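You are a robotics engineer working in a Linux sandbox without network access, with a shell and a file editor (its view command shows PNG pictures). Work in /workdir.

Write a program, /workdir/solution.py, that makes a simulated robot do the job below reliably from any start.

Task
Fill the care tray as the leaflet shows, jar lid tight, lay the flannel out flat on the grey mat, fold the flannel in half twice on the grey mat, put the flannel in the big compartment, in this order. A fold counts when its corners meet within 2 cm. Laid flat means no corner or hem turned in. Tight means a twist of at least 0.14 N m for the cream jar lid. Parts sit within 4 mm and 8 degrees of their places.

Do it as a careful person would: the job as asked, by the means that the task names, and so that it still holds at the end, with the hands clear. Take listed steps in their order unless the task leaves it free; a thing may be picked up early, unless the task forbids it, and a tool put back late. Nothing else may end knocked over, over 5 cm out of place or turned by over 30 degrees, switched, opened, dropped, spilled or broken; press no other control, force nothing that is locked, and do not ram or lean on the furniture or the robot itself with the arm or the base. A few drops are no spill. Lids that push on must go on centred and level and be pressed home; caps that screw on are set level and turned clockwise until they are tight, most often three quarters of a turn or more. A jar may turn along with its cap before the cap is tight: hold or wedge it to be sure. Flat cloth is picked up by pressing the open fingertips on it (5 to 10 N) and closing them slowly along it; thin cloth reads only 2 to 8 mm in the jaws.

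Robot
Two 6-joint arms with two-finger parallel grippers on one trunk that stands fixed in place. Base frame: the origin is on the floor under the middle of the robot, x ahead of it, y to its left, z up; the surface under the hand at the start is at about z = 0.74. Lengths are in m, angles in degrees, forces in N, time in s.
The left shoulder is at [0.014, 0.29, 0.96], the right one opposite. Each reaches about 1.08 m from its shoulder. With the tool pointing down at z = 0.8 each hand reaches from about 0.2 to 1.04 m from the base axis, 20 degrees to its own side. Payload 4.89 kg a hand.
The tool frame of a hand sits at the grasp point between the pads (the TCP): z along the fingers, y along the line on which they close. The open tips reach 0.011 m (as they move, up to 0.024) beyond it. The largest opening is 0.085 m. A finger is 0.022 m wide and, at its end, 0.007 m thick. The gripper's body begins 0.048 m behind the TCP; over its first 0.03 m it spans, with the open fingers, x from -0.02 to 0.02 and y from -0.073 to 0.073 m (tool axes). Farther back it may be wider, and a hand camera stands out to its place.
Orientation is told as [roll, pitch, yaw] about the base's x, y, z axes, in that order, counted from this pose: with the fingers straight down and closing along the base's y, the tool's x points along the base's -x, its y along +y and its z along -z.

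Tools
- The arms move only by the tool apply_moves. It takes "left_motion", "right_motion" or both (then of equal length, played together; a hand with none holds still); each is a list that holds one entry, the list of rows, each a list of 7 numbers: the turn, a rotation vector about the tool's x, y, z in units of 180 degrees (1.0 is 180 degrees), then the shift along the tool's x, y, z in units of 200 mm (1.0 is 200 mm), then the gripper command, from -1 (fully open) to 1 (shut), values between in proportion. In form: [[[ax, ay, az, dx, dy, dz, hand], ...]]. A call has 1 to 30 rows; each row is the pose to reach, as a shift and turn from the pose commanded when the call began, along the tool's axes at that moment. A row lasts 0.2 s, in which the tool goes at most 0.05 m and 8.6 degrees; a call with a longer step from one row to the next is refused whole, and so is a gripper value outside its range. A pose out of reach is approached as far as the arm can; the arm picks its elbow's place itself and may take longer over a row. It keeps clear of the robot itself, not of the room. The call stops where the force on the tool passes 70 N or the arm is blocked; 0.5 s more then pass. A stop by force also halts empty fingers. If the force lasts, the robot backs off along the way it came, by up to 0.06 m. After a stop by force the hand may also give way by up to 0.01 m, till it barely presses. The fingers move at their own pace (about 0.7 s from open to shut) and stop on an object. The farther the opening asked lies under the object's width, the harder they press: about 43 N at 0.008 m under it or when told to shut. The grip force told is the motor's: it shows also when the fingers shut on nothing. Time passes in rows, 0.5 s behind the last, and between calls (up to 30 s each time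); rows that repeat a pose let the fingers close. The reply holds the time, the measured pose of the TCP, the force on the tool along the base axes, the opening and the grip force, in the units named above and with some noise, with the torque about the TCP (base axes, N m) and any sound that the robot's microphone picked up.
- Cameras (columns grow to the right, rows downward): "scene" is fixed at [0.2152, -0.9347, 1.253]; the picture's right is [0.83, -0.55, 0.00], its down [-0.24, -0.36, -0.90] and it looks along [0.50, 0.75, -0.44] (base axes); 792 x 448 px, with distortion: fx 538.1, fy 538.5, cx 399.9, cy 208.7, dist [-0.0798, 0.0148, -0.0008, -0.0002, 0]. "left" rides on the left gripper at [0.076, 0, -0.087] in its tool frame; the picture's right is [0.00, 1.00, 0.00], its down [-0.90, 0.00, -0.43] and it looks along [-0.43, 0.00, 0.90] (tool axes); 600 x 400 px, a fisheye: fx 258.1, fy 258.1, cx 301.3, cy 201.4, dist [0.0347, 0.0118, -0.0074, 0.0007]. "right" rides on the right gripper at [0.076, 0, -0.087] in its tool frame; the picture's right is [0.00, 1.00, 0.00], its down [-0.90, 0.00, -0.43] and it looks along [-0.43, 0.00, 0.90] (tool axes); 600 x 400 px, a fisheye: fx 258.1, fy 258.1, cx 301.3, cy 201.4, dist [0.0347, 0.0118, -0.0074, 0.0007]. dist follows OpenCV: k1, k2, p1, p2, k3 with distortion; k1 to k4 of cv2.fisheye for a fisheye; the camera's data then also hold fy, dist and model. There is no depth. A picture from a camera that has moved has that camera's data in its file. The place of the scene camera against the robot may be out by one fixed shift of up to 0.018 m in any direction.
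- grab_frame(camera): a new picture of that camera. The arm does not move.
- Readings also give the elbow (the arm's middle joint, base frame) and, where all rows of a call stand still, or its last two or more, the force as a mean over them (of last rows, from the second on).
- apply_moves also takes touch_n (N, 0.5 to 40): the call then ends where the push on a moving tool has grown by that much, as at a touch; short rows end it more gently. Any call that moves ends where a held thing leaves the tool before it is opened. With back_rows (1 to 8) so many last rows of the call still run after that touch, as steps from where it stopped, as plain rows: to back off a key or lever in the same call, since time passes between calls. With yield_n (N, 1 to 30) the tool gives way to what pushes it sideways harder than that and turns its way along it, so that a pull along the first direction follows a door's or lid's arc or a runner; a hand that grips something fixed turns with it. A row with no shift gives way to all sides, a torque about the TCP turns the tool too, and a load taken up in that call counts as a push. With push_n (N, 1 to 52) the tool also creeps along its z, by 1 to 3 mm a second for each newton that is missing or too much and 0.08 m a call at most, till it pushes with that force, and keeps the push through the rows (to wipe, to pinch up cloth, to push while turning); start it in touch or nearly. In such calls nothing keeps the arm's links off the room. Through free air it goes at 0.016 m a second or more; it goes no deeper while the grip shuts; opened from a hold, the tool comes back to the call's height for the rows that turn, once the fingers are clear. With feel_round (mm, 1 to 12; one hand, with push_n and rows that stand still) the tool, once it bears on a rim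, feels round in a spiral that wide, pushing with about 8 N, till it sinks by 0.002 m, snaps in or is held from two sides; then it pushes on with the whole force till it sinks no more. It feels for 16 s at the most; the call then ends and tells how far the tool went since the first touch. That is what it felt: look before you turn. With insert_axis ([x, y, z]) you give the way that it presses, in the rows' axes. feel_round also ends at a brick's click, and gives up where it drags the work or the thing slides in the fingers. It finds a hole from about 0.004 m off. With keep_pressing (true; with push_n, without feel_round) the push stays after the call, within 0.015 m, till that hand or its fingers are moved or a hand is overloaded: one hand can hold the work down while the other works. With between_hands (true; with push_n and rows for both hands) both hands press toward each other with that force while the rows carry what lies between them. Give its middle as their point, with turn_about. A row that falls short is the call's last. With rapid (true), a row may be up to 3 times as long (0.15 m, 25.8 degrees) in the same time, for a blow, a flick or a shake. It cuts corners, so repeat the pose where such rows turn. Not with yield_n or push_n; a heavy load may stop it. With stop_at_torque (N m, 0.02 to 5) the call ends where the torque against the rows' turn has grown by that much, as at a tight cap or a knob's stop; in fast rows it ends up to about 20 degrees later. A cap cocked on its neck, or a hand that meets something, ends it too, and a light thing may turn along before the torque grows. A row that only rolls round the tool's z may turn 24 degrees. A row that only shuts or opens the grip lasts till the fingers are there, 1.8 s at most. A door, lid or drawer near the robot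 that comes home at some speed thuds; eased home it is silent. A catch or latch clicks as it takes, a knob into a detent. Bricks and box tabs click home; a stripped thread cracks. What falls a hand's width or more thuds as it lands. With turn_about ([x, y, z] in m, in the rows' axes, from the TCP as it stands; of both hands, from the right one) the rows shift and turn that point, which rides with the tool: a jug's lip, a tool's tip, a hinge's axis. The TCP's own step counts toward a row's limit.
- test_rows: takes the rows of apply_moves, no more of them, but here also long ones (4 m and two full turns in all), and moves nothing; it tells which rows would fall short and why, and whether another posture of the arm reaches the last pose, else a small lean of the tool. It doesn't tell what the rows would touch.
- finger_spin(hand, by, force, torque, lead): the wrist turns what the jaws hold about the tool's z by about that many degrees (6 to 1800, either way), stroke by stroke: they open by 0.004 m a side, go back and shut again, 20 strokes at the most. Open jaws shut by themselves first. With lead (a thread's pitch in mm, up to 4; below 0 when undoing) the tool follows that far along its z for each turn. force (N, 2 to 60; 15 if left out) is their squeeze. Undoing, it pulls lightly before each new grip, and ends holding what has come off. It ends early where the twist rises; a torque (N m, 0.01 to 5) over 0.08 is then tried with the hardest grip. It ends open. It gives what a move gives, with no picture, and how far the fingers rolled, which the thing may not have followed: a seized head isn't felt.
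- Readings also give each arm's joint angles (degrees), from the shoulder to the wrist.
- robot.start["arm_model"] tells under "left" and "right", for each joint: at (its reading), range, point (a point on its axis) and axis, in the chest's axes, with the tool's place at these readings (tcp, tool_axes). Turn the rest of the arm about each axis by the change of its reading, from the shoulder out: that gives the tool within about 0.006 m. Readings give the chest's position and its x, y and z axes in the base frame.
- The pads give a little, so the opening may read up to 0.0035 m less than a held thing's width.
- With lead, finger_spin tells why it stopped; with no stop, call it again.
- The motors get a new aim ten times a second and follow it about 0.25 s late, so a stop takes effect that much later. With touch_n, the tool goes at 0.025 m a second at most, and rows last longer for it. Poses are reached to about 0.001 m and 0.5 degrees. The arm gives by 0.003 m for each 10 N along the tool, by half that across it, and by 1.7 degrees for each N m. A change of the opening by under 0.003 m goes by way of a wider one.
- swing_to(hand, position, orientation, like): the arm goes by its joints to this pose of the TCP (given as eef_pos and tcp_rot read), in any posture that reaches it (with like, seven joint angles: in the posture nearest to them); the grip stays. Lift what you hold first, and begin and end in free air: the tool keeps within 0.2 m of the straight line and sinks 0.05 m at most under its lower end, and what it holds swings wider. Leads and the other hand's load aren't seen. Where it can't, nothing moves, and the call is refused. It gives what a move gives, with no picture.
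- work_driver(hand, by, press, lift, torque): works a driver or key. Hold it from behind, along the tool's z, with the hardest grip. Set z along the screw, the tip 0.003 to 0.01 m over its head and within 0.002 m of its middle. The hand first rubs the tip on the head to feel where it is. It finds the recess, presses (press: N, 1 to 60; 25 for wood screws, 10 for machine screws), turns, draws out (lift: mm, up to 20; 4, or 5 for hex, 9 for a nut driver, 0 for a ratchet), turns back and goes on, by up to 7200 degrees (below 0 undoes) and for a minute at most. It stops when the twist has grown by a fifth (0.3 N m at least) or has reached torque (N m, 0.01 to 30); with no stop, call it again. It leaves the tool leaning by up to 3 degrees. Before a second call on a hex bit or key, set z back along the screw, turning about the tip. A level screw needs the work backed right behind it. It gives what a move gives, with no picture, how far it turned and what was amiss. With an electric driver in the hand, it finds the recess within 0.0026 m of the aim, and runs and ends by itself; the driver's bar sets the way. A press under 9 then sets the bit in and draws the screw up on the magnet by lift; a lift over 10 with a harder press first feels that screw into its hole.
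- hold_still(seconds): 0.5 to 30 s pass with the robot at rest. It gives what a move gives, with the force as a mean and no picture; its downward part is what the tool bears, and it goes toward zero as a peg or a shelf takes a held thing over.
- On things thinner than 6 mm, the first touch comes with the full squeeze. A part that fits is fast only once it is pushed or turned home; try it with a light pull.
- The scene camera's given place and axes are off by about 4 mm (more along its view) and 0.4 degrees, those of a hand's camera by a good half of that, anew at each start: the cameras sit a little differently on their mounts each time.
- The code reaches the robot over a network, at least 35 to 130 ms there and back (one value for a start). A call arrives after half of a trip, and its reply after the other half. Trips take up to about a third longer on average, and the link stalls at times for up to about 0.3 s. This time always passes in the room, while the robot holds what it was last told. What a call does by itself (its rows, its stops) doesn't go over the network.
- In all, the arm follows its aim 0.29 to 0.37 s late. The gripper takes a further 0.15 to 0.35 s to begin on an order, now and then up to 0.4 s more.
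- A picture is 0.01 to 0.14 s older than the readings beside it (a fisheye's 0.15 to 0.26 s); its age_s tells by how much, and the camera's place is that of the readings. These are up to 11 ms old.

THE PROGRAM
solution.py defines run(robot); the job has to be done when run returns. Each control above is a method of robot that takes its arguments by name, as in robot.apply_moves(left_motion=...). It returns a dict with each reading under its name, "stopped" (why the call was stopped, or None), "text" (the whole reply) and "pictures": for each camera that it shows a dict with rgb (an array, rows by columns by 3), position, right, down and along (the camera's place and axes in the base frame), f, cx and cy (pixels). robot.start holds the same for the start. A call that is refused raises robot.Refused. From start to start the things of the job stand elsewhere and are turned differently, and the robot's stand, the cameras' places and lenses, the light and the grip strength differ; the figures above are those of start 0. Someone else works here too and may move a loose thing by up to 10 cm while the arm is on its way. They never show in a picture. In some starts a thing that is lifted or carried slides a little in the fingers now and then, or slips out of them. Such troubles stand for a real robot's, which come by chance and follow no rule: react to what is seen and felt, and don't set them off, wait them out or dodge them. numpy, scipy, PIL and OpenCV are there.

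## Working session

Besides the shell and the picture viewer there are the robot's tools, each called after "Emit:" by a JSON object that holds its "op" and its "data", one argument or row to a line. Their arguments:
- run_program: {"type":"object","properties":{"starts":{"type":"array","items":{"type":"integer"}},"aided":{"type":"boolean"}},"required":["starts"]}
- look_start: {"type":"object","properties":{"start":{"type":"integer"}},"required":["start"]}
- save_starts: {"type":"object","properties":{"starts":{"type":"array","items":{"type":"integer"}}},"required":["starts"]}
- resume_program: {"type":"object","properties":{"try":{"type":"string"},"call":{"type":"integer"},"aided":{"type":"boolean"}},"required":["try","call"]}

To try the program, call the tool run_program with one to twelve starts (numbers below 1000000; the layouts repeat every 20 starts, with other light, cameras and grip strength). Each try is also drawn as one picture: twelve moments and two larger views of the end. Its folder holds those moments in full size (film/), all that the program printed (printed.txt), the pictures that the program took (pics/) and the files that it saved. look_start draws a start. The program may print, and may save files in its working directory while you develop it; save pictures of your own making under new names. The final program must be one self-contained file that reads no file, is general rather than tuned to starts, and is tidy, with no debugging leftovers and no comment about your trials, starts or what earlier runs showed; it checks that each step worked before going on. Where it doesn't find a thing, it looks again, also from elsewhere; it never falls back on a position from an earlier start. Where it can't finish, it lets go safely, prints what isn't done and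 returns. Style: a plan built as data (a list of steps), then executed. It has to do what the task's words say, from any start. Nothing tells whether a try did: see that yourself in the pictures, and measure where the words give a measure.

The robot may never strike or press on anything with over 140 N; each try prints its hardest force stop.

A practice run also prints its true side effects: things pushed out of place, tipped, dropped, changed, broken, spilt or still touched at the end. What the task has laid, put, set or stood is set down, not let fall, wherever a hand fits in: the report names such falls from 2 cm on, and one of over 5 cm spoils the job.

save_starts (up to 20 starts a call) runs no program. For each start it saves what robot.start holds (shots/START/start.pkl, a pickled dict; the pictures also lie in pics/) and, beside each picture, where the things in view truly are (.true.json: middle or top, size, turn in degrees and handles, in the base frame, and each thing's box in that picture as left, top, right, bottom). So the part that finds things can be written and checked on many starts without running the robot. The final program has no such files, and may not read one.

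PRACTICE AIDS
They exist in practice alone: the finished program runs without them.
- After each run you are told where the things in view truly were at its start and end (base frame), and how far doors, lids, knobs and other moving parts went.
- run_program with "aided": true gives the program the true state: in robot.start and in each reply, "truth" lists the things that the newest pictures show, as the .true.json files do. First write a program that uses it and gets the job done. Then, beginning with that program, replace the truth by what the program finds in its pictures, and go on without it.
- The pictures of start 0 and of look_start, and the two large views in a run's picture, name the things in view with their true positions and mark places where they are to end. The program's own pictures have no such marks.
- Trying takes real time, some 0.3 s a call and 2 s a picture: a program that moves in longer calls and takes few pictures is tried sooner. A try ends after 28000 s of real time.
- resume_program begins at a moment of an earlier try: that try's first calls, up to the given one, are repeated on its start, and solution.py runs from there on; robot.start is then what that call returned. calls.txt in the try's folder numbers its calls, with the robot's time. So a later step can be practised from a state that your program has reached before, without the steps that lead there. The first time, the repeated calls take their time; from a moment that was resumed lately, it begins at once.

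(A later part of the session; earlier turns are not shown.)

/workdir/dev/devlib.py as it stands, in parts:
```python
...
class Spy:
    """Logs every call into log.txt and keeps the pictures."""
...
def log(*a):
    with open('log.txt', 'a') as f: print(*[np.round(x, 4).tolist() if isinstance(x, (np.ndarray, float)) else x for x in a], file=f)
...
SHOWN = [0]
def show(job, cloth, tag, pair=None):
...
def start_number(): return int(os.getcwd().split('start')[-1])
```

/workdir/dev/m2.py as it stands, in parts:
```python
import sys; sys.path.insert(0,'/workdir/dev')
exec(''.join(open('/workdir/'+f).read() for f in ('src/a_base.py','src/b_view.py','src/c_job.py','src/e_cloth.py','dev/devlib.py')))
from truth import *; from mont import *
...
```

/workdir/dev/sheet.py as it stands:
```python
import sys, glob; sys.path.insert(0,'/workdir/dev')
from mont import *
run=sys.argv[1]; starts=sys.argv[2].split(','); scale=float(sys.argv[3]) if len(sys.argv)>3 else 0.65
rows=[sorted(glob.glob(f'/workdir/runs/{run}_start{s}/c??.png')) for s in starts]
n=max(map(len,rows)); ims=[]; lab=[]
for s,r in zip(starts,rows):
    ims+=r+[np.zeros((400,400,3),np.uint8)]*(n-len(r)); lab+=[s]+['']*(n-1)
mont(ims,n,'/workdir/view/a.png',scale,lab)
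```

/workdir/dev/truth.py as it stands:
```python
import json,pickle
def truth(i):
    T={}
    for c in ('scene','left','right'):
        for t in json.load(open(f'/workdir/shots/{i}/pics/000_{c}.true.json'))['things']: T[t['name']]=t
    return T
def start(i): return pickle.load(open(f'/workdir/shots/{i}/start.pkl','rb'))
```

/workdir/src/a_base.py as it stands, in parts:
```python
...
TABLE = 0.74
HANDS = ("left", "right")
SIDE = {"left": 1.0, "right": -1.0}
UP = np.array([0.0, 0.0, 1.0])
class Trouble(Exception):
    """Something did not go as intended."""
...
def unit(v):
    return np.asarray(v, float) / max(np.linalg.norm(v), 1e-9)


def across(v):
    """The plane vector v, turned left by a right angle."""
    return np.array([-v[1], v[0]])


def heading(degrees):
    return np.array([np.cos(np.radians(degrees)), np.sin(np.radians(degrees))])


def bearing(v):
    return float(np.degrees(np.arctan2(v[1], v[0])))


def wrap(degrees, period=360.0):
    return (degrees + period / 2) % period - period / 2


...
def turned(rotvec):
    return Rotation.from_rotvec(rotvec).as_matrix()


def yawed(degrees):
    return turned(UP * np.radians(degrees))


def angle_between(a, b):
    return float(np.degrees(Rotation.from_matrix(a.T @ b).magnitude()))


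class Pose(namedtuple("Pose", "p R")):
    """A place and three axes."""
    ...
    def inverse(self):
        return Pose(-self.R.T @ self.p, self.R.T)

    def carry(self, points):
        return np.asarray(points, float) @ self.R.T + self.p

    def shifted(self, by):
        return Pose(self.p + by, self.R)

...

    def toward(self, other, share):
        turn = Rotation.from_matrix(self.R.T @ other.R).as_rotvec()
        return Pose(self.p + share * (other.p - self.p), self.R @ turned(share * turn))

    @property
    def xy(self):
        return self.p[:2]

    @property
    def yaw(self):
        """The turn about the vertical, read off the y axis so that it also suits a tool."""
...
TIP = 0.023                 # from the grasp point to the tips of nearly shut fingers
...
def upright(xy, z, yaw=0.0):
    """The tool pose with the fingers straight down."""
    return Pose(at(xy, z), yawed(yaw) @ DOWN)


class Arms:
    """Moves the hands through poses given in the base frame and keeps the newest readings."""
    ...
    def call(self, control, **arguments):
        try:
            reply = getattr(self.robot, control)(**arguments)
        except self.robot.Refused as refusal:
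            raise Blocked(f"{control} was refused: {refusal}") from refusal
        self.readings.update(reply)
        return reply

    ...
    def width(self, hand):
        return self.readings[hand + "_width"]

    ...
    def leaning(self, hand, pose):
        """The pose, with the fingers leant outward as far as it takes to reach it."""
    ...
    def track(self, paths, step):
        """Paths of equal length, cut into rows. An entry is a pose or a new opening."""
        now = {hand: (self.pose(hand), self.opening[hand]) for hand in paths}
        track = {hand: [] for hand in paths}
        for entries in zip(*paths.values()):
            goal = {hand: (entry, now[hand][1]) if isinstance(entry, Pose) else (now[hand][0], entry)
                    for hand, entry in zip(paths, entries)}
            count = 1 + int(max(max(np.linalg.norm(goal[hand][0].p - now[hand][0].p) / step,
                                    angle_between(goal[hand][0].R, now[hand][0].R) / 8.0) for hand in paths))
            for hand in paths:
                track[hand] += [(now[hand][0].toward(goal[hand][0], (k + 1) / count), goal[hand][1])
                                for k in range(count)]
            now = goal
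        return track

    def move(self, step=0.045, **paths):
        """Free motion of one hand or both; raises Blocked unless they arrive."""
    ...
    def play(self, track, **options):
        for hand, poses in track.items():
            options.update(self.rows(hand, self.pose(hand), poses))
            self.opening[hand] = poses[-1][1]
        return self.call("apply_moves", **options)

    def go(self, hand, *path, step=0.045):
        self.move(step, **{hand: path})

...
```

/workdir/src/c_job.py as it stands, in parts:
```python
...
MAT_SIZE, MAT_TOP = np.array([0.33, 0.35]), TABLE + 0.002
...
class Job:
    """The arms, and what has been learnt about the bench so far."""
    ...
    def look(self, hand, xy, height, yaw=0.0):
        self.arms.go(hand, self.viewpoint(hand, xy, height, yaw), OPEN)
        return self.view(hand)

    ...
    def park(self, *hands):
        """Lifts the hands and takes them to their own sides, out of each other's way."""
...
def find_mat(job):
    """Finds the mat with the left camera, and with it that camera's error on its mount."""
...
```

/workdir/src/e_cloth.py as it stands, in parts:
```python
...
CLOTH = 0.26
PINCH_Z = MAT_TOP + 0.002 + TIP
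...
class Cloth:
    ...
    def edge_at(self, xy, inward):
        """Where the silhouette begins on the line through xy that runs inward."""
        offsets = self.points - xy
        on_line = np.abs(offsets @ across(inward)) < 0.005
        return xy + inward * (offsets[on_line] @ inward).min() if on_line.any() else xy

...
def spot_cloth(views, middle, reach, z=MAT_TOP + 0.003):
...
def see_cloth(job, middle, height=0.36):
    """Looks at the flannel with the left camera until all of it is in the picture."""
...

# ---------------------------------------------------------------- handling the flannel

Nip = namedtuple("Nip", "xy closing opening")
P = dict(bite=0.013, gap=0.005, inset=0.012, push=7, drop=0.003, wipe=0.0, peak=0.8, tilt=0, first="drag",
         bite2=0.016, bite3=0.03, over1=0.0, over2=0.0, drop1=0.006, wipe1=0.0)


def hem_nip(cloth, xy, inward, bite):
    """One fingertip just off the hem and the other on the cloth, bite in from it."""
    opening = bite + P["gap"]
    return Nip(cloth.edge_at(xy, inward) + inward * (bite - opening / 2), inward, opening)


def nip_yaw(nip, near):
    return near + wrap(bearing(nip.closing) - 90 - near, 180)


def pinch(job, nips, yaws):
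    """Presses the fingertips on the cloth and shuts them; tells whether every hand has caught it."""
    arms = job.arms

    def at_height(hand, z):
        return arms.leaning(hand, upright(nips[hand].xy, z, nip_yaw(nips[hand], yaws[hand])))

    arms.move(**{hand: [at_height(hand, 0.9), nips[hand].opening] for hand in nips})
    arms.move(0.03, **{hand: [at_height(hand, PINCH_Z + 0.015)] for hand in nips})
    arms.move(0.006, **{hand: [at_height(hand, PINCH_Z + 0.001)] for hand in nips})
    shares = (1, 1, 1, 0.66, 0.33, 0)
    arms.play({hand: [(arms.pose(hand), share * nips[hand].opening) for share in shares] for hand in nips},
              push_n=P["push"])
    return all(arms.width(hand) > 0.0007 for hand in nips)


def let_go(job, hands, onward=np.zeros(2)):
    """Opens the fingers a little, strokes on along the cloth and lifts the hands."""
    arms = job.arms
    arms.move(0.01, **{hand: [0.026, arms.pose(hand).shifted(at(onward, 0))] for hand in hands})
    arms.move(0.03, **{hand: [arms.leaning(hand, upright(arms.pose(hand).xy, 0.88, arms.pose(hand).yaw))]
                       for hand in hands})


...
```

View /workdir/view/b.png

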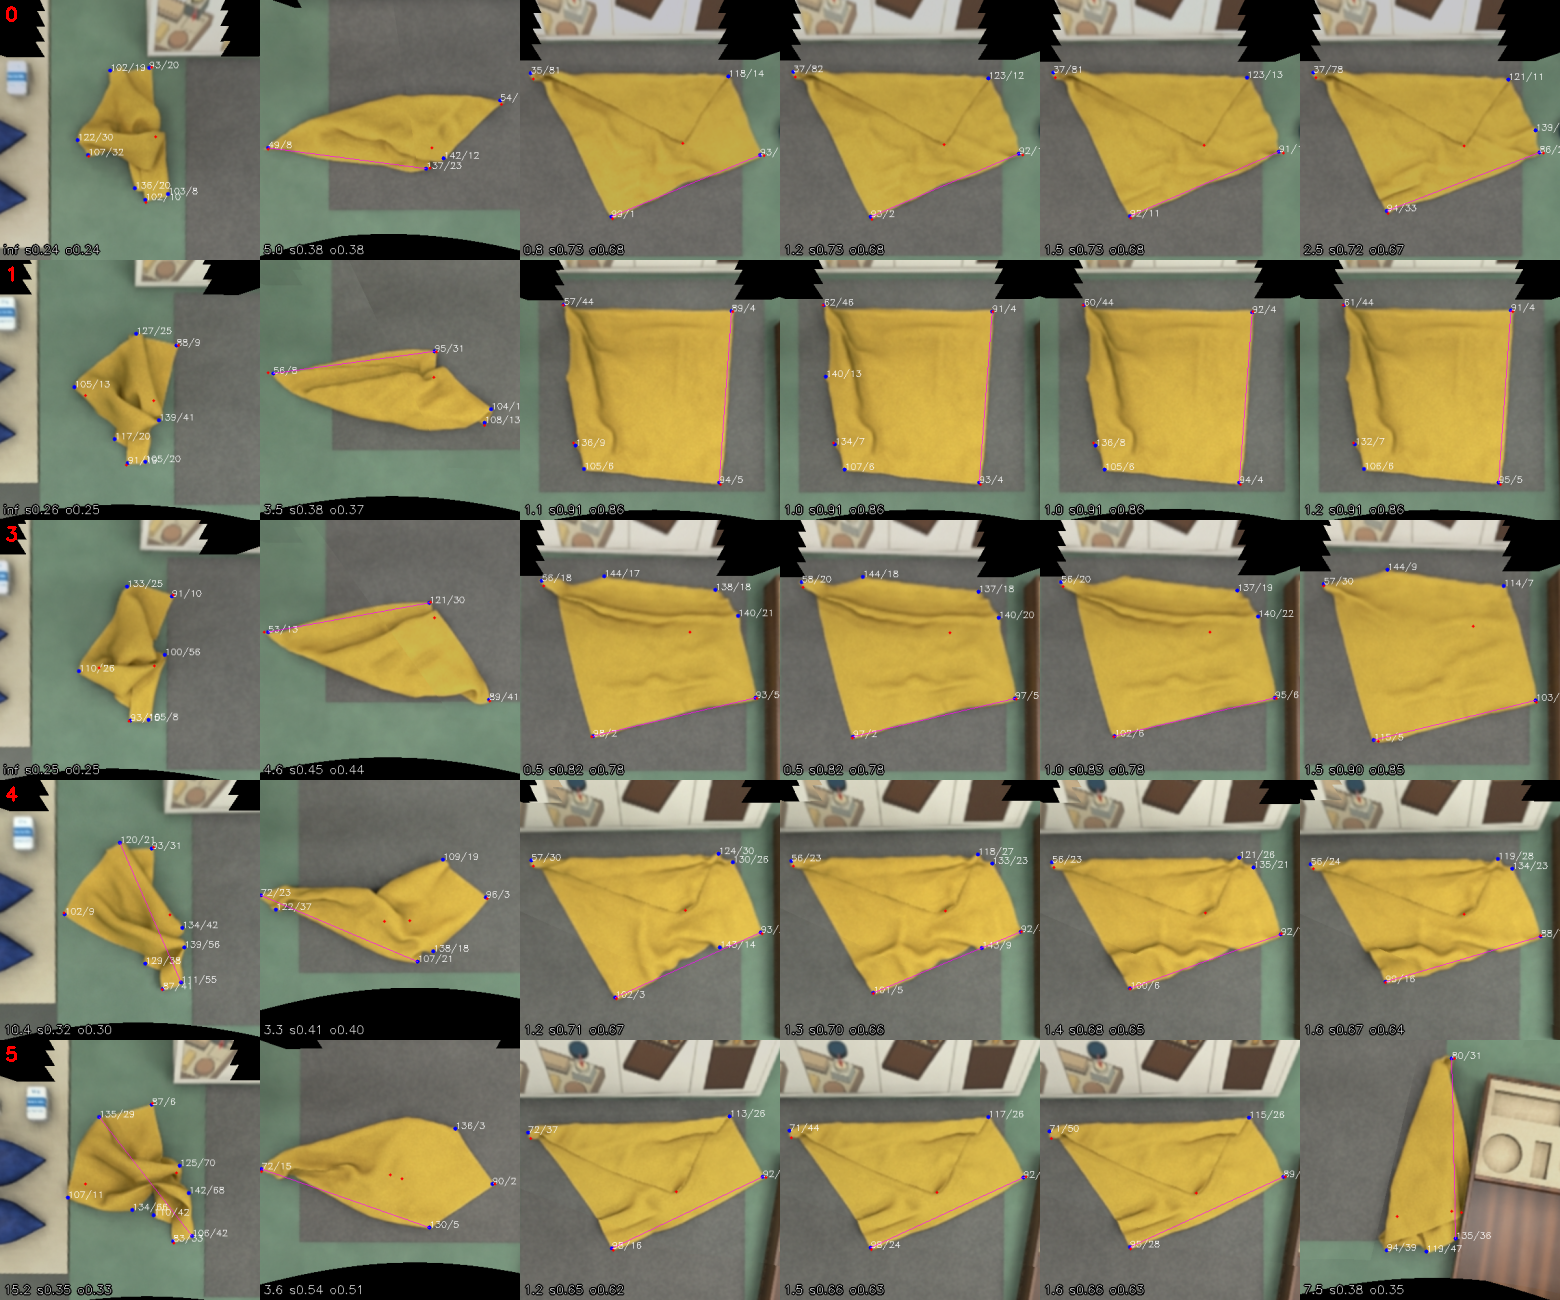

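View /workdir/view/a.png

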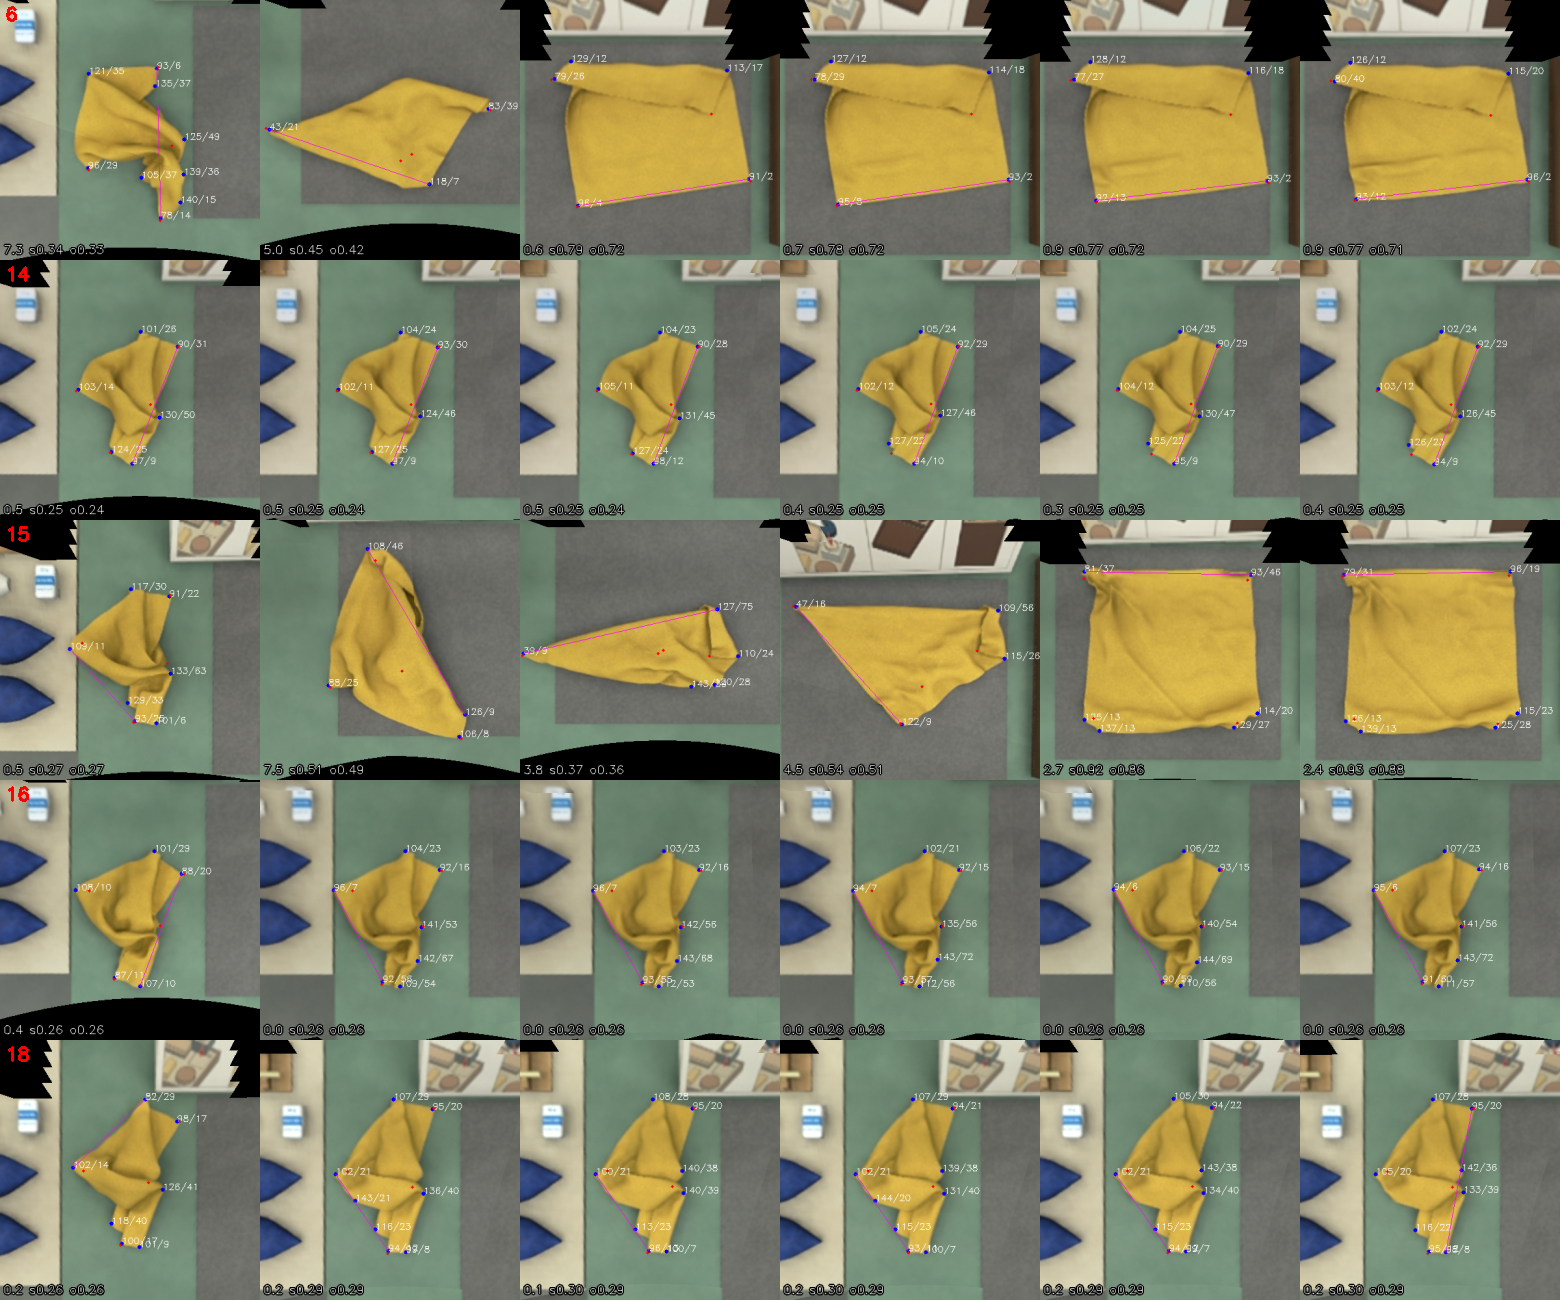

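```bash
cd /workdir; sed -n '30,62p' runs/009_start6/log.txt | cut -c1-260; echo; grep -B2 BLOCKED runs/009_start{0,1,3}/log.txt | cut -c1-330 | head -24
```

```text
flat? 0.448 [0.1354, 0.2035] [0.0144, 0.0708, 0.1364, 0.041] False
#25 apply t=58  l [0.5741, 0.2008, 0.8987] [0.3, -0.4, -109.1] F[-0.3, -0.3, -0.7] w0.0336 r [0.5078, -0.0198, 0.9003] [0.1, 0.0, 71.2] F[-0.2, 0.1, -0.5] w0.0340
#26 apply t=60  l [0.5746, 0.2007, 0.7819] [-0.4, 0.2, -108.7] F[-0.3, -0.2, 0.6] w0.0336 r [0.5078, -0.0196, 0.7807] [0.1, 0.1, 71.2] F[-0.5, 0.3, -0.3] w0.0340
#27 apply t=61  l [0.5736, 0.2018, 0.7684] [0.0, -0.1, -108.7] F[-1.1, 0.2, 0.7] w0.0336 r [0.5062, -0.0195, 0.7685] [0.1, 0.0, 71.2] F[0.1, -0.5, -0.1] w0.0340
#28 apply t=68 {'push_n': 7} l [0.5733, 0.2016, 0.7641] [0.0, 0.0, -108.7] F[-1.4, 0.3, 6.3] w0.0026 r [0.5076, -0.0189, 0.7692] [-0.2, -0.3, 71.1] F[3.2, 0.6, 6.0] w0.0031
#29 apply t=72  l [0.3974, 0.1083, 1.119] [0.1, 0.0, -90.1] F[0.5, 0.3, -0.3] w0.0026 r [0.3969, -0.1156, 1.1212] [0.3, 0.2, 89.7] F[-0.4, 0.0, 0.6] w0.0031
#30 apply t=75 {'touch_n': 2.5} l [0.3974, 0.1224, 1.1212] [0.1, 0.0, -90.1] F[-0.2, -3.5, -1.1] w0.0026 r [0.3975, -0.1316, 1.1206] [0.3, 0.1, 89.7] F[0.0, 1.7, -0.1] w0.0031 stopped in row 11 (right hand): touch
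#31 apply t=80  l [0.728, 0.1173, 0.7701] [0.1, 0.0, -90.1] F[-0.2, -1.2, 0.4] w0.0026 r [0.7308, -0.126, 0.7727] [-0.2, -0.2, 90.2] F[-0.7, 0.8, 0.1] w0.0031
#32 apply t=82  l [0.728, 0.1172, 0.7701] [0.1, 0.0, -90.1] F[-0.1, -0.1, -0.7] w0.0264 r [0.7308, -0.1261, 0.7727] [-0.2, -0.2, 90.2] F[0.2, -0.2, 0.8] w0.0263
#33 apply t=83  l [0.7288, 0.1191, 0.8807] [0.1, 0.0, -90.1] F[0.5, 0.5, -0.4] w0.0264 r [0.731, -0.1269, 0.879] [0.0, 0.0, 90.2] F[0.0, 0.8, -1.1] w0.0263
#34 apply t=87  r [0.4817, -0.4849, 1.0216] [0.0, -0.1, -0.1] F[-1.0, -0.4, 0.5] w0.0263
#35 apply t=91  l [0.6273, -0.0064, 1.0127] [0.0, 0.0, 0.2] F[0.5, -0.2, 0.6] w0.0853
#36 pic left FL [[0.733, 0.128, 0.743], [0.68, -0.118, 0.745], [0.577, -0.178, 0.744], [0.537, 0.088, 0.743]] open 0.72 top 0.769
SHOW 36 0.6 s0.79 o0.72 FL [[0.733, 0.128, 0.743], [0.68, -0.118, 0.745], [0.577, -0.178, 0.744], [0.537, 0.088, 0.743]] open 0.72 top 0.769
flat? 0.7855 [0.2033, 0.2646] [0.0034, 0.0031, 0.0063, 0.0314] True
#37 apply t=96  l [0.5414, 0.0743, 0.9002] [-0.3, -0.2, -81.1] F[-0.2, 0.7, 1.1] w0.0186 r [0.5757, -0.1628, 0.9002] [-0.2, -0.2, 98.7] F[-1.2, 0.3, 0.1] w0.0181
#38 apply t=97  l [0.5421, 0.0747, 0.7826] [0.1, 0.1, -81.1] F[0.0, -0.2, 0.6] w0.0186 r [0.5786, -0.1665, 0.7824] [-0.1, 0.3, 99.2] F[-0.4, 0.0, -0.5] w0.0181
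#39 apply t=98  l [0.5418, 0.0755, 0.7679] [0.1, 0.0, -81.1] F[1.3, 0.0, 0.6] w0.0186 r [0.5803, -0.1645, 0.7678] [0.0, -0.1, 98.7] F[0.2, -0.8, 1.6] w0.0181
#40 apply t=102 {'push_n': 7} l [0.5428, 0.0752, 0.7676] [0.1, -0.2, -81.1] F[0.9, -2.0, 6.4] w0.0001 r [0.5811, -0.1643, 0.7672] [-0.4, -0.1, 98.7] F[0.9, -0.5, 7.2] w0.0000
#41 apply t=104  l [0.5428, 0.0751, 0.768] [0.1, -0.2, -81.1] F[-0.5, -0.2, 0.2] w0.0260 r [0.581, -0.1642, 0.7675] [-0.4, -0.1, 98.7] F[0.1, 0.4, -0.1] w0.0261
#42 apply t=105  l [0.541, 0.0736, 0.8757] [-0.1, 0.3, -81.1] F[-0.1, -0.6, -0.8] w0.0260 r [0.5812, -0.1638, 0.8764] [0.6, 0.0, 98.7] F[0.7, 0.1, 0.1] w0.0261
#43 apply t=109  r [0.479, -0.4864, 1.0202] [0.1, 0.1, 0.1] F[0.2, 0.9, 0.7] w0.0261
#44 apply t=113  l [0.6276, -0.004, 1.0132] [0.2, -0.1, -0.1] F[-0.4, -0.5, -0.2] w0.0852
#45 pic left FL [[0.733, 0.128, 0.743], [0.68, -0.118, 0.746], [0.576, -0.177, 0.744], [0.539, 0.089, 0.743]] open 0.72 top 0.769
SHOW 45 0.7 s0.78 o0.72 FL [[0.733, 0.128, 0.743], [0.68, -0.118, 0.746], [0.576, -0.177, 0.744], [0.539, 0.089, 0.743]] open 0.72 top 0.769
flat? 0.7838 [0.2027, 0.2644] [0.0036, 0.0042, 0.0042, 0.0311] True
#46 apply t=118  l [0.5441, 0.0741, 0.9002] [-0.1, -0.3, -81.8] F[-0.7, 0.0, -0.2] w0.0175 r [0.5796, -0.1631, 0.9] [-0.2, 0.0, 98.2] F[-0.2, 0.0, -0.4] w0.0182
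#47 apply t=120  l [0.5452, 0.0766, 0.7825] [0.1, 0.0, -81.8] F[-0.4, -0.8, 0.1] w0.0175 r [0.5775, -0.1625, 0.7817] [-0.1, 0.0, 98.2] F[-0.7, -0.3, 0.4] w0.0182
#48 apply t=121  l [0.5461, 0.0743, 0.7683] [0.1, 0.0, -81.8] F[0.7, 0.1, -0.3] w0.0175 r [0.5788, -0.1633, 0.7683] [-0.2, 0.0, 98.2] F[0.1, 0.6, 0.3] w0.0182
#49 apply t=124 {'push_n': 7} l [0.5466, 0.074, 0.7673] [0.1, 0.3, -81.7] F[-0.5, -0.9, 6.5] w0.0000 r [0.5801, -0.163, 0.7673] [-0.2, 0.1, 98.1] F[0.6, 1.2, 6.6] w0.0000
#50 apply t=126  l [0.5466, 0.074, 0.7677] [0.0, 0.3, -81.7] F[-0.3, 0.0, 1.1] w0.0258 r [0.5801, -0.1629, 0.7676] [-0.3, 0.1, 98.1] F[-1.0, 0.3, -0.2] w0.0259
#51 apply t=128  l [0.547, 0.0754, 0.8762] [0.2, -0.1, -81.7] F[0.3, -0.5, 0.4] w0.0258 r [0.5793, -0.1636, 0.8767] [0.6, 0.0, 98.1] F[0.0, 0.6, -0.5] w0.0259
#52 apply t=131  r [0.4812, -0.485, 1.018] [0.1, -0.2, 0.3] F[-0.5, 0.6, -0.7] w0.0259

runs/009_start0/log.txt-#67 apply t=188 {'push_n': 7} l [0.5419, 0.0698, 0.7679] [0.2, 0.0, -69.2] F[1.3, -1.7, 6.5] w0.0067 r [0.6241, -0.1415, 0.7668] [-0.6, 0.0, 110.8] F[2.9, 1.5, 7.0] w0.0017
runs/009_start0/log.txt-#68 apply t=190  l [0.5411, 0.0685, 0.8001] [0.0, 0.2, -69.2] F[0.1, -0.2, -1.0] w0.0001 r [0.6182, -0.1381, 0.7983] [0.4, 0.1, 110.9] F[1.0, 0.2, -0.8] w0.0017 stopped in row 3 (left hand): the held thing left the tool; the commanded pose is now the measured one
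runs/009_start0/log.txt:BLOCKED stopped in row 3 (left hand): the held thing left the tool; the commanded pose is now the measured one
--
runs/009_start1/log.txt-flat? 0.9123 [0.256, 0.2436] [0.0104, 0.0275, 0.0125, 0.003] True
runs/009_start1/log.txt-#36 apply t=85  l [0.7696, -0.01, 0.9159] [0.4, 0.0, 153.4] F[0.4, 0.8, -0.1] w0.0846 r [0.5344, -0.0423, 0.9104] [-0.4, 0.1, -3.5] F[1.0, -1.0, -0.8] w0.0260 left hand out of reach, approached as far as the arm can: row 20 (row 20: joint 6 at its end (1 is at the shoulder); short by 0.007 m and 7.0 degre
runs/009_start1/log.txt:BLOCKED the left hand fell short
--
runs/009_start1/log.txt-flat? 0.9127 [0.2567, 0.2432] [0.0105, 0.0267, 0.0118, 0.0045] True
runs/009_start1/log.txt-#41 apply t=100  l [0.7662, -0.0108, 0.9132] [0.1, -0.3, 153.2] F[-0.2, 0.4, -0.4] w0.0846 r [0.5301, -0.0422, 0.9103] [0.2, -0.2, -3.6] F[-0.1, 0.3, 0.0] w0.0299 left hand out of reach, approached as far as the arm can: row 20 (row 20: joint 6 at its end (1 is at the shoulder); short by 0.007 m and 6.0 d
runs/009_start1/log.txt:BLOCKED the left hand fell short
--
runs/009_start1/log.txt-flat? 0.9116 [0.2565, 0.2433] [0.0101, 0.0274, 0.0124, 0.0038] True
runs/009_start1/log.txt-#46 apply t=115  l [0.767, -0.0108, 0.9138] [0.2, -0.1, 153.4] F[0.1, -0.8, 0.3] w0.0848 r [0.533, -0.0434, 0.9121] [-0.2, 0.1, -4.0] F[0.3, 0.5, -0.6] w0.0299 left hand out of reach, approached as far as the arm can: row 20 (row 20: joint 6 at its end (1 is at the shoulder); short by 0.007 m and 6.0 degr
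runs/009_start1/log.txt:BLOCKED the left hand fell short
--
runs/009_start1/log.txt-flat? 0.9113 [0.2567, 0.2431] [0.0113, 0.0266, 0.0119, 0.0037] True
runs/009_start1/log.txt-#51 apply t=130  l [0.7697, -0.0092, 0.9136] [0.2, -0.2, 153.4] F[0.7, -0.1, 0.7] w0.0852 r [0.5363, -0.0444, 0.9116] [-0.3, 0.1, -3.9] F[-0.1, -0.7, -0.2] w0.0299 left hand out of reach, approached as far as the arm can: row 20 (row 20: joint 6 at its end (1 is at the shoulder); short by 0.007 m and 6.0 
runs/009_start1/log.txt:BLOCKED the left hand fell short
--
runs/009_start3/log.txt-#40 apply t=104 {'push_n': 7} l [0.6226, 0.0451, 0.7676] [0.0, 0.1, -76.5] F[-1.9, 0.9, 8.9] w0.0064 r [0.6772, -0.1818, 0.7679] [-0.1, 0.0, 103.2] F[-1.8, -0.2, 6.0] w0.0062
runs/009_start3/log.txt-#41 apply t=105  l [0.6257, 0.0442, 0.7941] [-0.2, 0.0, -76.8] F[3.0, 0.4, -3.0] w0.0000 r [0.6775, -0.1781, 0.7931] [0.5, -0.1, 103.0] F[2.9, -0.6, -3.0] w0.0002 stopped in row 3 (left hand): the held thing left the tool; the commanded pose is now the measured one
runs/009_start3/log.txt:BLOCKED stopped in row 3 (left hand): the held thing left the tool; the commanded pose is now the measured one
--
```

```bash
cd /workdir; python3 - <<'E'
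import sys; sys.path.insert(0,'dev')
from truth import *
d=start(0)
for h in ('left','right'):
    m=d['arm_model'][h]; print(h, m['at'], m['range'])
E
grep -h "fell short" -B1 runs/009_start{8,10,14,18}/log.txt | grep -o "^#[0-9]* apply.*" | cut -c1-420 | head -8
```

```text
left [19.55, 12.36, 0.0, 93.27, 105.66, 89.99, 19.58] [[-170.0, 170.0], [-95.0, 112.0], [0.0, 0.0], [2.0, 164.0], [-66.0, 273.0], [-170.0, 170.0], [-175.0, 175.0]]
right [-18.67, 8.61, 0.0, 102.02, 110.66, 89.97, -18.64] [[-170.0, 170.0], [-95.0, 112.0], [0.0, 0.0], [2.0, 164.0], [-66.0, 273.0], [-170.0, 170.0], [-175.0, 175.0]]
#13 apply t=21  l [0.6368, 0.4602, 0.8987] [0.3, -0.1, -154.0] F[0.2, 0.2, -0.8] w0.0852 r [0.5161, 0.3714, 0.9059] [5.1, -6.9, 24.7] F[-0.1, 0.5, 0.4] w0.0851 right hand out of reach, approached as far as the arm can: row 20 (row 20: the arm would meet the other arm; short by 0.028 m and 1.0 degrees)
#15 apply t=24  r [0.5159, 0.3714, 0.9073] [5.2, -6.9, 24.7] F[0.7, 0.5, -1.0] w0.0300 right hand out of reach, approached as far as the arm can: row 1 (row 1: the arm would meet the other arm; short by 0.022 m and 3.0 degrees)
#14 apply t=23  l [0.8194, 0.2815, 0.8834] [-0.2, 0.2, 167.4] F[0.4, -0.8, 0.4] w0.0336 r [0.6412, 0.3186, 0.8689] [7.7, -3.5, -13.1] F[0.0, 0.1, -0.4] w0.0340 left hand out of reach, approached as far as the arm can: row 1 (row 1: the arm would meet the other arm; short by 0.011 m and 0.0 degrees)
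#16 apply t=25  r [0.6394, 0.3175, 0.9106] [8.8, -4.4, -12.7] F[0.4, 0.5, 0.5] w0.0303 right hand out of reach, approached as far as the arm can: row 2 (row 2: the arm would meet the other arm; short by 0.019 m and 1.0 degrees)
#14 apply t=24  l [0.6324, 0.4198, 0.7839] [0.2, 0.0, -21.3] F[0.8, 0.4, -0.1] w0.0344 r [0.7909, 0.3574, 0.8016] [-42.9, 15.4, 152.9] F[-0.2, -0.7, -0.1] w0.0343 right hand out of reach, approached as far as the arm can: row 4 (row 4: joint 3 at its end (1 is at the shoulder); short by 0.018 m and 0.0 degrees)
#23 apply t=46  l [0.6319, 0.4195, 0.7771] [-0.1, 0.1, -21.3] F[-0.1, 0.3, 0.3] w0.0345 r [0.7876, 0.3583, 0.7819] [-43.1, 15.1, 152.9] F[0.4, -0.1, 0.6] w0.0345 right hand out of reach, approached as far as the arm can: row 1 (row 1: joint 3 at its end (1 is at the shoulder); short by 0.005 m and 0.0 degrees)
#61 apply t=160  l [0.6316, 0.4157, 0.7816] [0.0, 0.1, -20.5] F[0.0, 0.2, 1.3] w0.0342 r [0.7909, 0.3583, 0.8048] [-42.9, 15.9, 153.5] F[0.1, 0.4, -0.6] w0.0341 right hand out of reach, approached as far as the arm can: row 5 (row 5: joint 3 at its end (1 is at the shoulder); short by 0.026 m and 0.0 degrees)
#25 apply t=56  l [0.7274, 0.3965, 0.8905] [0.0, 0.0, -145.7] F[-0.4, -0.3, -1.0] w0.0345 r [0.6254, 0.3224, 0.8882] [2.2, -7.3, 34.1] F[0.1, -1.1, 0.2] w0.0340 left hand out of reach, approached as far as the arm can: row 1 (row 1: the arm would meet the other arm; short by 0.021 m and 0.0 degrees) right hand out of reach, approached as far as the arm can: row 1 (row 1: the arm would meet the other arm; short by 0.0
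```

```bash
cd /workdir
python3 - <<'E'
import re
s=open('src/a_base.py').read()
s=s.replace('''    def toward(self, other, share):
        turn = Rotation.from_matrix(self.R.T @ other.R).as_rotvec()
        return Pose(self.p + share * (other.p - self.p), self.R @ turned(share * turn))
''','''    def toward(self, other, share):
        """Part of the way to the other pose; the yaw never passes 180 degrees, where the wrist ends."""
        spin = other.yaw - self.yaw
        tilt = Rotation.from_matrix(self.R.T @ yawed(-spin) @ other.R).as_rotvec()
        return Pose(self.p + share * (other.p - self.p), yawed(share * spin) @ self.R @ turned(share * tilt))

    def turn_to(self, other):
        """How many degrees of turning that way takes."""
        return 4 * max(angle_between(self.toward(other, k / 4).R, self.toward(other, (k + 1) / 4).R) for k in range(4))
''')
s=s.replace('''angle_between(goal[hand][0].R, now[hand][0].R) / 8.0)''','''now[hand][0].turn_to(goal[hand][0]) / 8.0)''')
open('src/a_base.py','w').write(s)
s=open('src/e_cloth.py').read()
head=s[:s.index('# ---------------------------------------------------------------- handling the flannel')]
body='''# ---------------------------------------------------------------- handling the flannel

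Nip = namedtuple("Nip", "xy closing opening")
P = dict(style="along", open=0.03, edge=0.003, inset=0.012, diag=0.024, push=7, press=4, wider=0.006, rounds=5,
         fopen=0.034, finset=0.014, ftilt=0, fwipe=0.0, f2open=0.045, sopen=0.04, sinset=0.025)


def nip_yaw(nip, near):
    return near + wrap(bearing(nip.closing) - 90 - near, 180)


def pinch(job, nips, yaws):
    """Presses the fingertips on the cloth and shuts them; tells whether every hand has caught it."""
    arms = job.arms

    def at_height(hand, z):
        return arms.leaning(hand, upright(nips[hand].xy, z, nip_yaw(nips[hand], yaws[hand])))

    arms.move(**{hand: [nips[hand].opening, at_height(hand, 0.87)] for hand in nips})
    arms.move(0.03, **{hand: [at_height(hand, PINCH_Z + 0.015)] for hand in nips})
    arms.move(0.006, **{hand: [at_height(hand, PINCH_Z + 0.001)] for hand in nips})
    shares = (1, 1, 1, 0.8, 0.6, 0.4, 0.2, 0)
    arms.play({hand: [(arms.pose(hand), share * nips[hand].opening) for share in shares] for hand in nips},
              push_n=P["push"])
    return all(arms.width(hand) > 0.0007 for hand in nips)


def lift_off(job, hands):
    arms = job.arms
    arms.move(0.03, **{hand: [arms.pose(hand).shifted(0.02 * UP),
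                              arms.leaning(hand, upright(arms.pose(hand).xy, 0.88, arms.pose(hand).yaw))]
                       for hand in hands})


def let_go(job, hands, onward=np.zeros(2), opening=0.03):
    """Opens the fingers, strokes on along the cloth and lifts the hands."""
    arms = job.arms
    arms.move(0.01, **{hand: [opening, arms.pose(hand).shifted(at(onward, 0))] for hand in hands})
    lift_off(job, hands)


def unpinch(job, nips):
    """Opens the fingers while they press on the cloth, which irons the pinched ridge out again."""
    arms = job.arms
    shares = (0, 0, 0, 0.25, 0.5, 0.75, 1, 1)
    arms.play({hand: [(arms.pose(hand), share * (nips[hand].opening + P["wider"])) for share in shares] for hand in nips},
              **({"push_n": P["press"]} if P["press"] else {}))
    lift_off(job, nips)


def drag_out(job, tip):
    """Hangs the flannel from one tip and draws it out over the mat, so that it lies as a kite."""
    arms, mat = job.arms, job.mat
    nip = Nip(tip.xy + 0.016 * tip.inward, across(tip.inward), 0.034)
    if not pinch(job, {"left": nip}, {"left": 0}):
        return let_go(job, ["left"])

    def over_mat(y, z):
        return arms.leaning("left", upright(mat.xy + (-0.06, y), z, -90))

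    arms.go("left", arms.leaning("left", upright(nip.xy, 0.98, arms.pose("left").yaw)), over_mat(-0.12, 1.15))
    arms.go("left", over_mat(-0.12, 1.11), over_mat(0.16, 0.80), over_mat(0.21, PINCH_Z + 0.005), step=0.03)
    let_go(job, ["left"])


def in_step(*stations):
    return {hand: [station[hand] for station in stations] for hand in HANDS}


class Line:
    """Both hands holding the flannel, moved together as the two ends of a line."""

    def __init__(self, job, nips):
        self.arms = job.arms
        left, right = nips["left"].xy, nips["right"].xy
        self.middle, self.span = (left + right) / 2, np.linalg.norm(left - right)
        self.turn = wrap(bearing(left - right) - 90)
        self.twist = {hand: wrap(nip_yaw(nips[hand], self.turn - SIDE[hand] * 50) - self.turn) for hand in HANDS}
        self.yaws = {hand: self.turn + self.twist[hand] for hand in HANDS}

    def at(self, middle, z, turn=0.0, slack=0.0, tilt=0.0):
        poses = {}
        for hand in HANDS:
            pose = upright(middle + SIDE[hand] * (self.span - slack) / 2 * heading(turn + 90), z, turn + self.twist[hand])
            pose = self.arms.leaning(hand, Pose(pose.p, turned(at(heading(turn + 90), 0) * np.radians(tilt)) @ pose.R))
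            poses[hand] = pose.shifted(-TIP * (UP + pose.R[:, 2]))
        return poses

    def pull_taut(self, middle, z):
        for _ in range(2):
            track = self.arms.track(in_step(self.at(middle, z, slack=max(-0.11, self.span - 1.42 * CLOTH))), 0.002)
            taut = self.arms.play({hand: poses[:30] for hand, poses in track.items()}, touch_n=2.5)["stopped"]
            self.span = np.linalg.norm(np.subtract(*(self.arms.pose(hand).carry((0, 0, TIP)) for hand in HANDS)))
            if taut:
                break


def spread(job, cloth, tips, neat):
    """Lifts the flannel by two tips, pulls it taut between them and draws it out over the mat."""
    arms, mat = job.arms, job.mat
    left, right = sorted(tips, key=lambda tip: -tip.xy[1])
    along = unit(left.xy - right.xy)
    inward = across(along) * np.sign(across(along) @ (cloth.middle - left.xy))
    nips = {}
    for hand, tip in zip(HANDS, (left, right)):
        sideways = -SIDE[hand] * along
        if not neat:
            nips[hand] = Nip(tip.xy + 0.016 * tip.inward, inward, 0.034)
        elif P["style"] == "along":
            xy = cloth.edge_at(tip.xy + 0.02 * sideways + P["inset"] * inward, sideways)
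            xy = cloth.edge_at(xy + (P["edge"] + P["open"] / 2) * sideways, inward) + P["inset"] * inward
            nips[hand] = Nip(xy, along, P["open"])
        else:
            diagonal = unit(inward + sideways)
            nips[hand] = Nip(tip.xy + P["diag"] * diagonal, across(diagonal), P["open"])
    line = Line(job, nips)
    if not pinch(job, nips, line.yaws):
        return let_go(job, HANDS)
    way = -np.sign(inward[0]) if neat else 1.0
    start = mat.xy + (-0.23 if way > 0 else 0.16, 0)
    high = TABLE + TIP + (0.29 if neat else 0.36)
    arms.move(0.04, **in_step(*(line.at(line.middle + share ** 1.5 * (start - line.middle), 0.8 + share * (high - 0.8),
                                        line.turn * (1 - share ** 2), 0.008) for share in (0, 0.25, 0.5, 0.75, 1))))
    line.span -= 0.008
    line.pull_taut(start, high)
    end = mat.xy + (0.10 if way > 0 else -0.135, 0)
    arms.move(0.03, **in_step(line.at(start + (0.01 * way, 0), high - 0.03, slack=0.006),
                              line.at(end - (0.05 * way, 0), 0.795, slack=0.006),
                              line.at(end, PINCH_Z + 0.002, slack=0.006)))
    if neat:
        unpinch(job, nips)
    else:
        let_go(job, HANDS)


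def best_pair(cloth):
    """The two tips that are most likely the ends of one hem, and how far they are from looking so."""
    best = (np.inf, None)
    for k, a in enumerate(cloth.tips):
        for b in cloth.tips[:k]:
            length = np.linalg.norm(a.xy - b.xy)
            along = (a.xy - b.xy) / length
            if not 0.8 * CLOTH < length < 1.25 * CLOTH or abs(along[0]) > 0.75:
                continue
            side = (cloth.points - a.xy) @ across(along)
            beyond = min((side > 0.005).mean(), (side < -0.005).mean())
            cost = abs(length - CLOTH) / 0.02 + beyond / 0.04 + max(0, abs(along[0]) - 0.5)
            cost += sum(max(0, abs(tip.angle - 90) - 8) / 25 + min(tip.rough, 30) / 25 for tip in (a, b))
            if cost < best[0]:
                best = (cost, (a, b))
    return best


def lies_flat(job, cloth):
    """Whether the whole square shows, with its corners out, and all of it is on the mat."""
    box, size = cloth.box(job.mat.yaw)
    ideal = box.carry([(x * size[0] / 2, y * size[1] / 2, 0) for x, y in ((-1, -1), (-1, 1), (1, 1), (1, -1))])
    corners = cloth.corners(box.yaw)
    on_mat = np.abs(job.mat.inverse().carry(np.c_[corners, np.zeros(4)])[:, :2]) < MAT_SIZE / 2
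    log("flat?", cloth.share, size, np.linalg.norm(corners - ideal[:, :2], axis=1), on_mat.all())
    return (size.min() > CLOTH - 0.011 and np.linalg.norm(corners - ideal[:, :2], axis=1).max() < 0.013
            and on_mat.all())


def lay_flat(job):
    middle = job.mat.xy + (0, 0.26)
    for attempt in range(P["rounds"] + 1):
        cloth = see_cloth(job, middle)
        cost, tips = best_pair(cloth)
        flat = lies_flat(job, cloth)
        show(job, cloth, "FLAT" if flat else "%.1f" % cost, tips)
        if flat or attempt == P["rounds"]:
            return
        try:
            if cost < 6 and attempt:
                spread(job, cloth, tips, all(abs(tip.angle - 90) < 20 for tip in tips) and cloth.share > 0.55)
            else:
                drag_out(job, min(cloth.tips, key=lambda tip: tip.angle))
        except Blocked as blocked:
            log("BLOCKED", blocked)
            let_go(job, HANDS)
        middle = job.mat.xy - (0.03, 0)
    raise Trouble("the flannel does not lie flat")


def fold_once(job):
    """Lifts the flannel by the middles of its side hems, so that it hangs in half, and lays it down so."""
    arms, mat = job.arms, job.mat
    cloth = see_cloth(job, job.cloth.middle, 0.33)
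    box, size = cloth.box(mat.yaw)
    near_right, near_left, far_left, far_right = cloth.corners(box.yaw)
    nips = {}
    for hand, far, near in (("left", far_left, near_left), ("right", far_right, near_right)):
        inward = -SIDE[hand] * box.R[:2, 1]
        nips[hand] = Nip(cloth.edge_at((far + near) / 2, inward) + P["finset"] * inward, box.R[:2, 0], P["fopen"])
    line = Line(job, nips)
    if not pinch(job, nips, line.yaws):
        let_go(job, HANDS)
        raise Trouble("the hem was not caught")
    high = PINCH_Z + CLOTH / 2
    start, end = mat.xy - (0.13, 0), mat.xy + (0.05, 0)
    arms.move(0.02, **in_step(line.at(line.middle, high + 0.015, line.turn), line.at(start, high + 0.015)))
    arms.move(0.015, **in_step(line.at(start + (0.015, 0), high - 0.022), line.at(end - (0.04, 0), PINCH_Z + 0.025, tilt=P["ftilt"]),
                               line.at(end, PINCH_Z + 0.005, tilt=P["ftilt"])))
    let_go(job, HANDS, np.array([P["fwipe"], 0]))
    cloth = see_cloth(job, end - (0.06, 0), 0.3)
    show(job, cloth, "fold1")


def lay_down(job, hand, end, way, length, floor, yaw, run_up=0.05, tilt=0):
    """Lowers cloth that hangs from one hand so that it trails behind the hand and ends stretched out."""
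    arms = job.arms

    def before_end(distance, height, lean=0):
        pose = upright(end - distance * way, floor + TIP + height, yaw)
        pose = arms.leaning(hand, Pose(pose.p, turned(at(across(way), 0) * np.radians(lean)) @ pose.R))
        return pose.shifted(-TIP * (UP + pose.R[:, 2]))

    arms.go(hand, before_end(length + run_up, length + 0.035), step=0.025)
    arms.go(hand, before_end(length + run_up - 0.015, length), before_end(0.03, 0.025, tilt), before_end(0, 0.005, tilt), step=0.015)


def fold_again(job):
    """Lifts the strip by its middle, so that it hangs in half, and lays it down so."""
    arms, cloth = job.arms, job.cloth
    box, size = cloth.box(job.mat.yaw)
    nip = Nip(box.xy, box.R[:2, 1], P["f2open"])
    if not pinch(job, {"left": nip}, {"left": 0}):
        let_go(job, ["left"])
        raise Trouble("the strip was not caught")
    arms.go("left", arms.pose("left").shifted(0.15 * UP), step=0.02)
    snap(job, "right", box.xy)
    way = np.array([0.0, -1.0])
    end = job.mat.xy + (-0.02, -0.06)
    lay_down(job, "left", end, way, CLOTH / 2 - P["f2open"] / 2, MAT_TOP + 0.004, 0, tilt=P["ftilt"])
    let_go(job, ["left"], way * P["fwipe"], 0.036)
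    cloth = see_cloth(job, end - 0.06 * way, 0.28)
    show(job, cloth, "fold2")


COMPARTMENT, COMPARTMENT_FLOOR = np.array([0.0, -0.072, 0.0]), 0.006


def stow(job):
    """Carries the folded flannel by its spine and lays it in the big compartment."""
    arms, cloth = job.arms, job.cloth
    box, size = cloth.box(job.mat.yaw)
    inward = box.R[:2, 1]
    job.park("left")
    nip = Nip(cloth.edge_at(box.xy, inward) + P["sinset"] * inward, inward, P["sopen"])
    if not pinch(job, {"right": nip}, {"right": 0}):
        let_go(job, ["right"])
        raise Trouble("the folded flannel was not caught")
    middle = job.tray.carry(COMPARTMENT)[:2]
    yaw = wrap(job.tray.yaw, 90)
    way = heading(yaw - 90)
    here = arms.pose("right")
    arms.go("right", upright(here.xy + 0.02 * inward, 0.84, here.yaw), upright(here.xy + 0.05 * inward, 0.95, here.yaw), step=0.03)
    arms.go("right", upright(middle - 0.07 * way, 0.95, yaw), step=0.03)
    lay_down(job, "right", middle + 0.055 * way, way, 0.105, TABLE + COMPARTMENT_FLOOR + 0.006, yaw, 0.015)
    let_go(job, ["right"], opening=0.036)
    view = job.look("right", middle, 0.28)
    show(job, spot_cloth([view], middle, 0.19, TABLE + 0.014), "stowed")
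'''
open('src/e_cloth.py','w').write(head+body)
s=open('dev/devlib.py').read()
s+='''def snap(job, cam, xy=None):
    rgb = job.arms.call('grab_frame', camera='scene')['pictures']['scene']['rgb']; cv2.imwrite('s%02d.png' % SHOWN[0], rgb[..., ::-1])
'''
open('dev/devlib.py','w').write(s)
E
cat > dev/t6.py <<'E'
VAR = {
 0: dict(style='along'), 1: dict(style='along', press=0, ftilt=30), 3: dict(style='diag', fwipe=0.02, f2open=0.06), 4: dict(style='diag', press=0, ftilt=30, f2open=0.06),
 5: dict(style='along', open=0.04, edge=0.0, fopen=0.028, f2open=0.035), 6: dict(style='along', edge=0.008, inset=0.014, press=6, ftilt=20, fwipe=0.015, f2open=0.08),
 10: dict(style='diag', open=0.024, diag=0.02, sopen=0.05, sinset=0.035), 18: dict(style='along', open=0.024, wider=0.012, sinset=0.018)}
def run(robot):
    robot = Spy(robot); job = Job(Arms(robot)); P.update(VAR.get(start_number() % 20, {})); log(P)
    try:
        find_mat(job); log('mat', job.mat.p, job.mat.yaw, robot.truth['grey mat'], job.mount_error['left'])
        lay_flat(job); fold_once(job); fold_again(job)
        t = robot.truth['care tray']; job.tray = Pose(np.array(t['centre']), yawed(t['yaw']))
        stow(job)
    except Trouble as e: print('TROUBLE', e); log('TROUBLE', e)
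E
cat src/a_base.py src/b_view.py src/c_job.py src/e_cloth.py dev/devlib.py dev/t6.py > solution.py; python3 -c "import solution"
```

```text
(no output)
```

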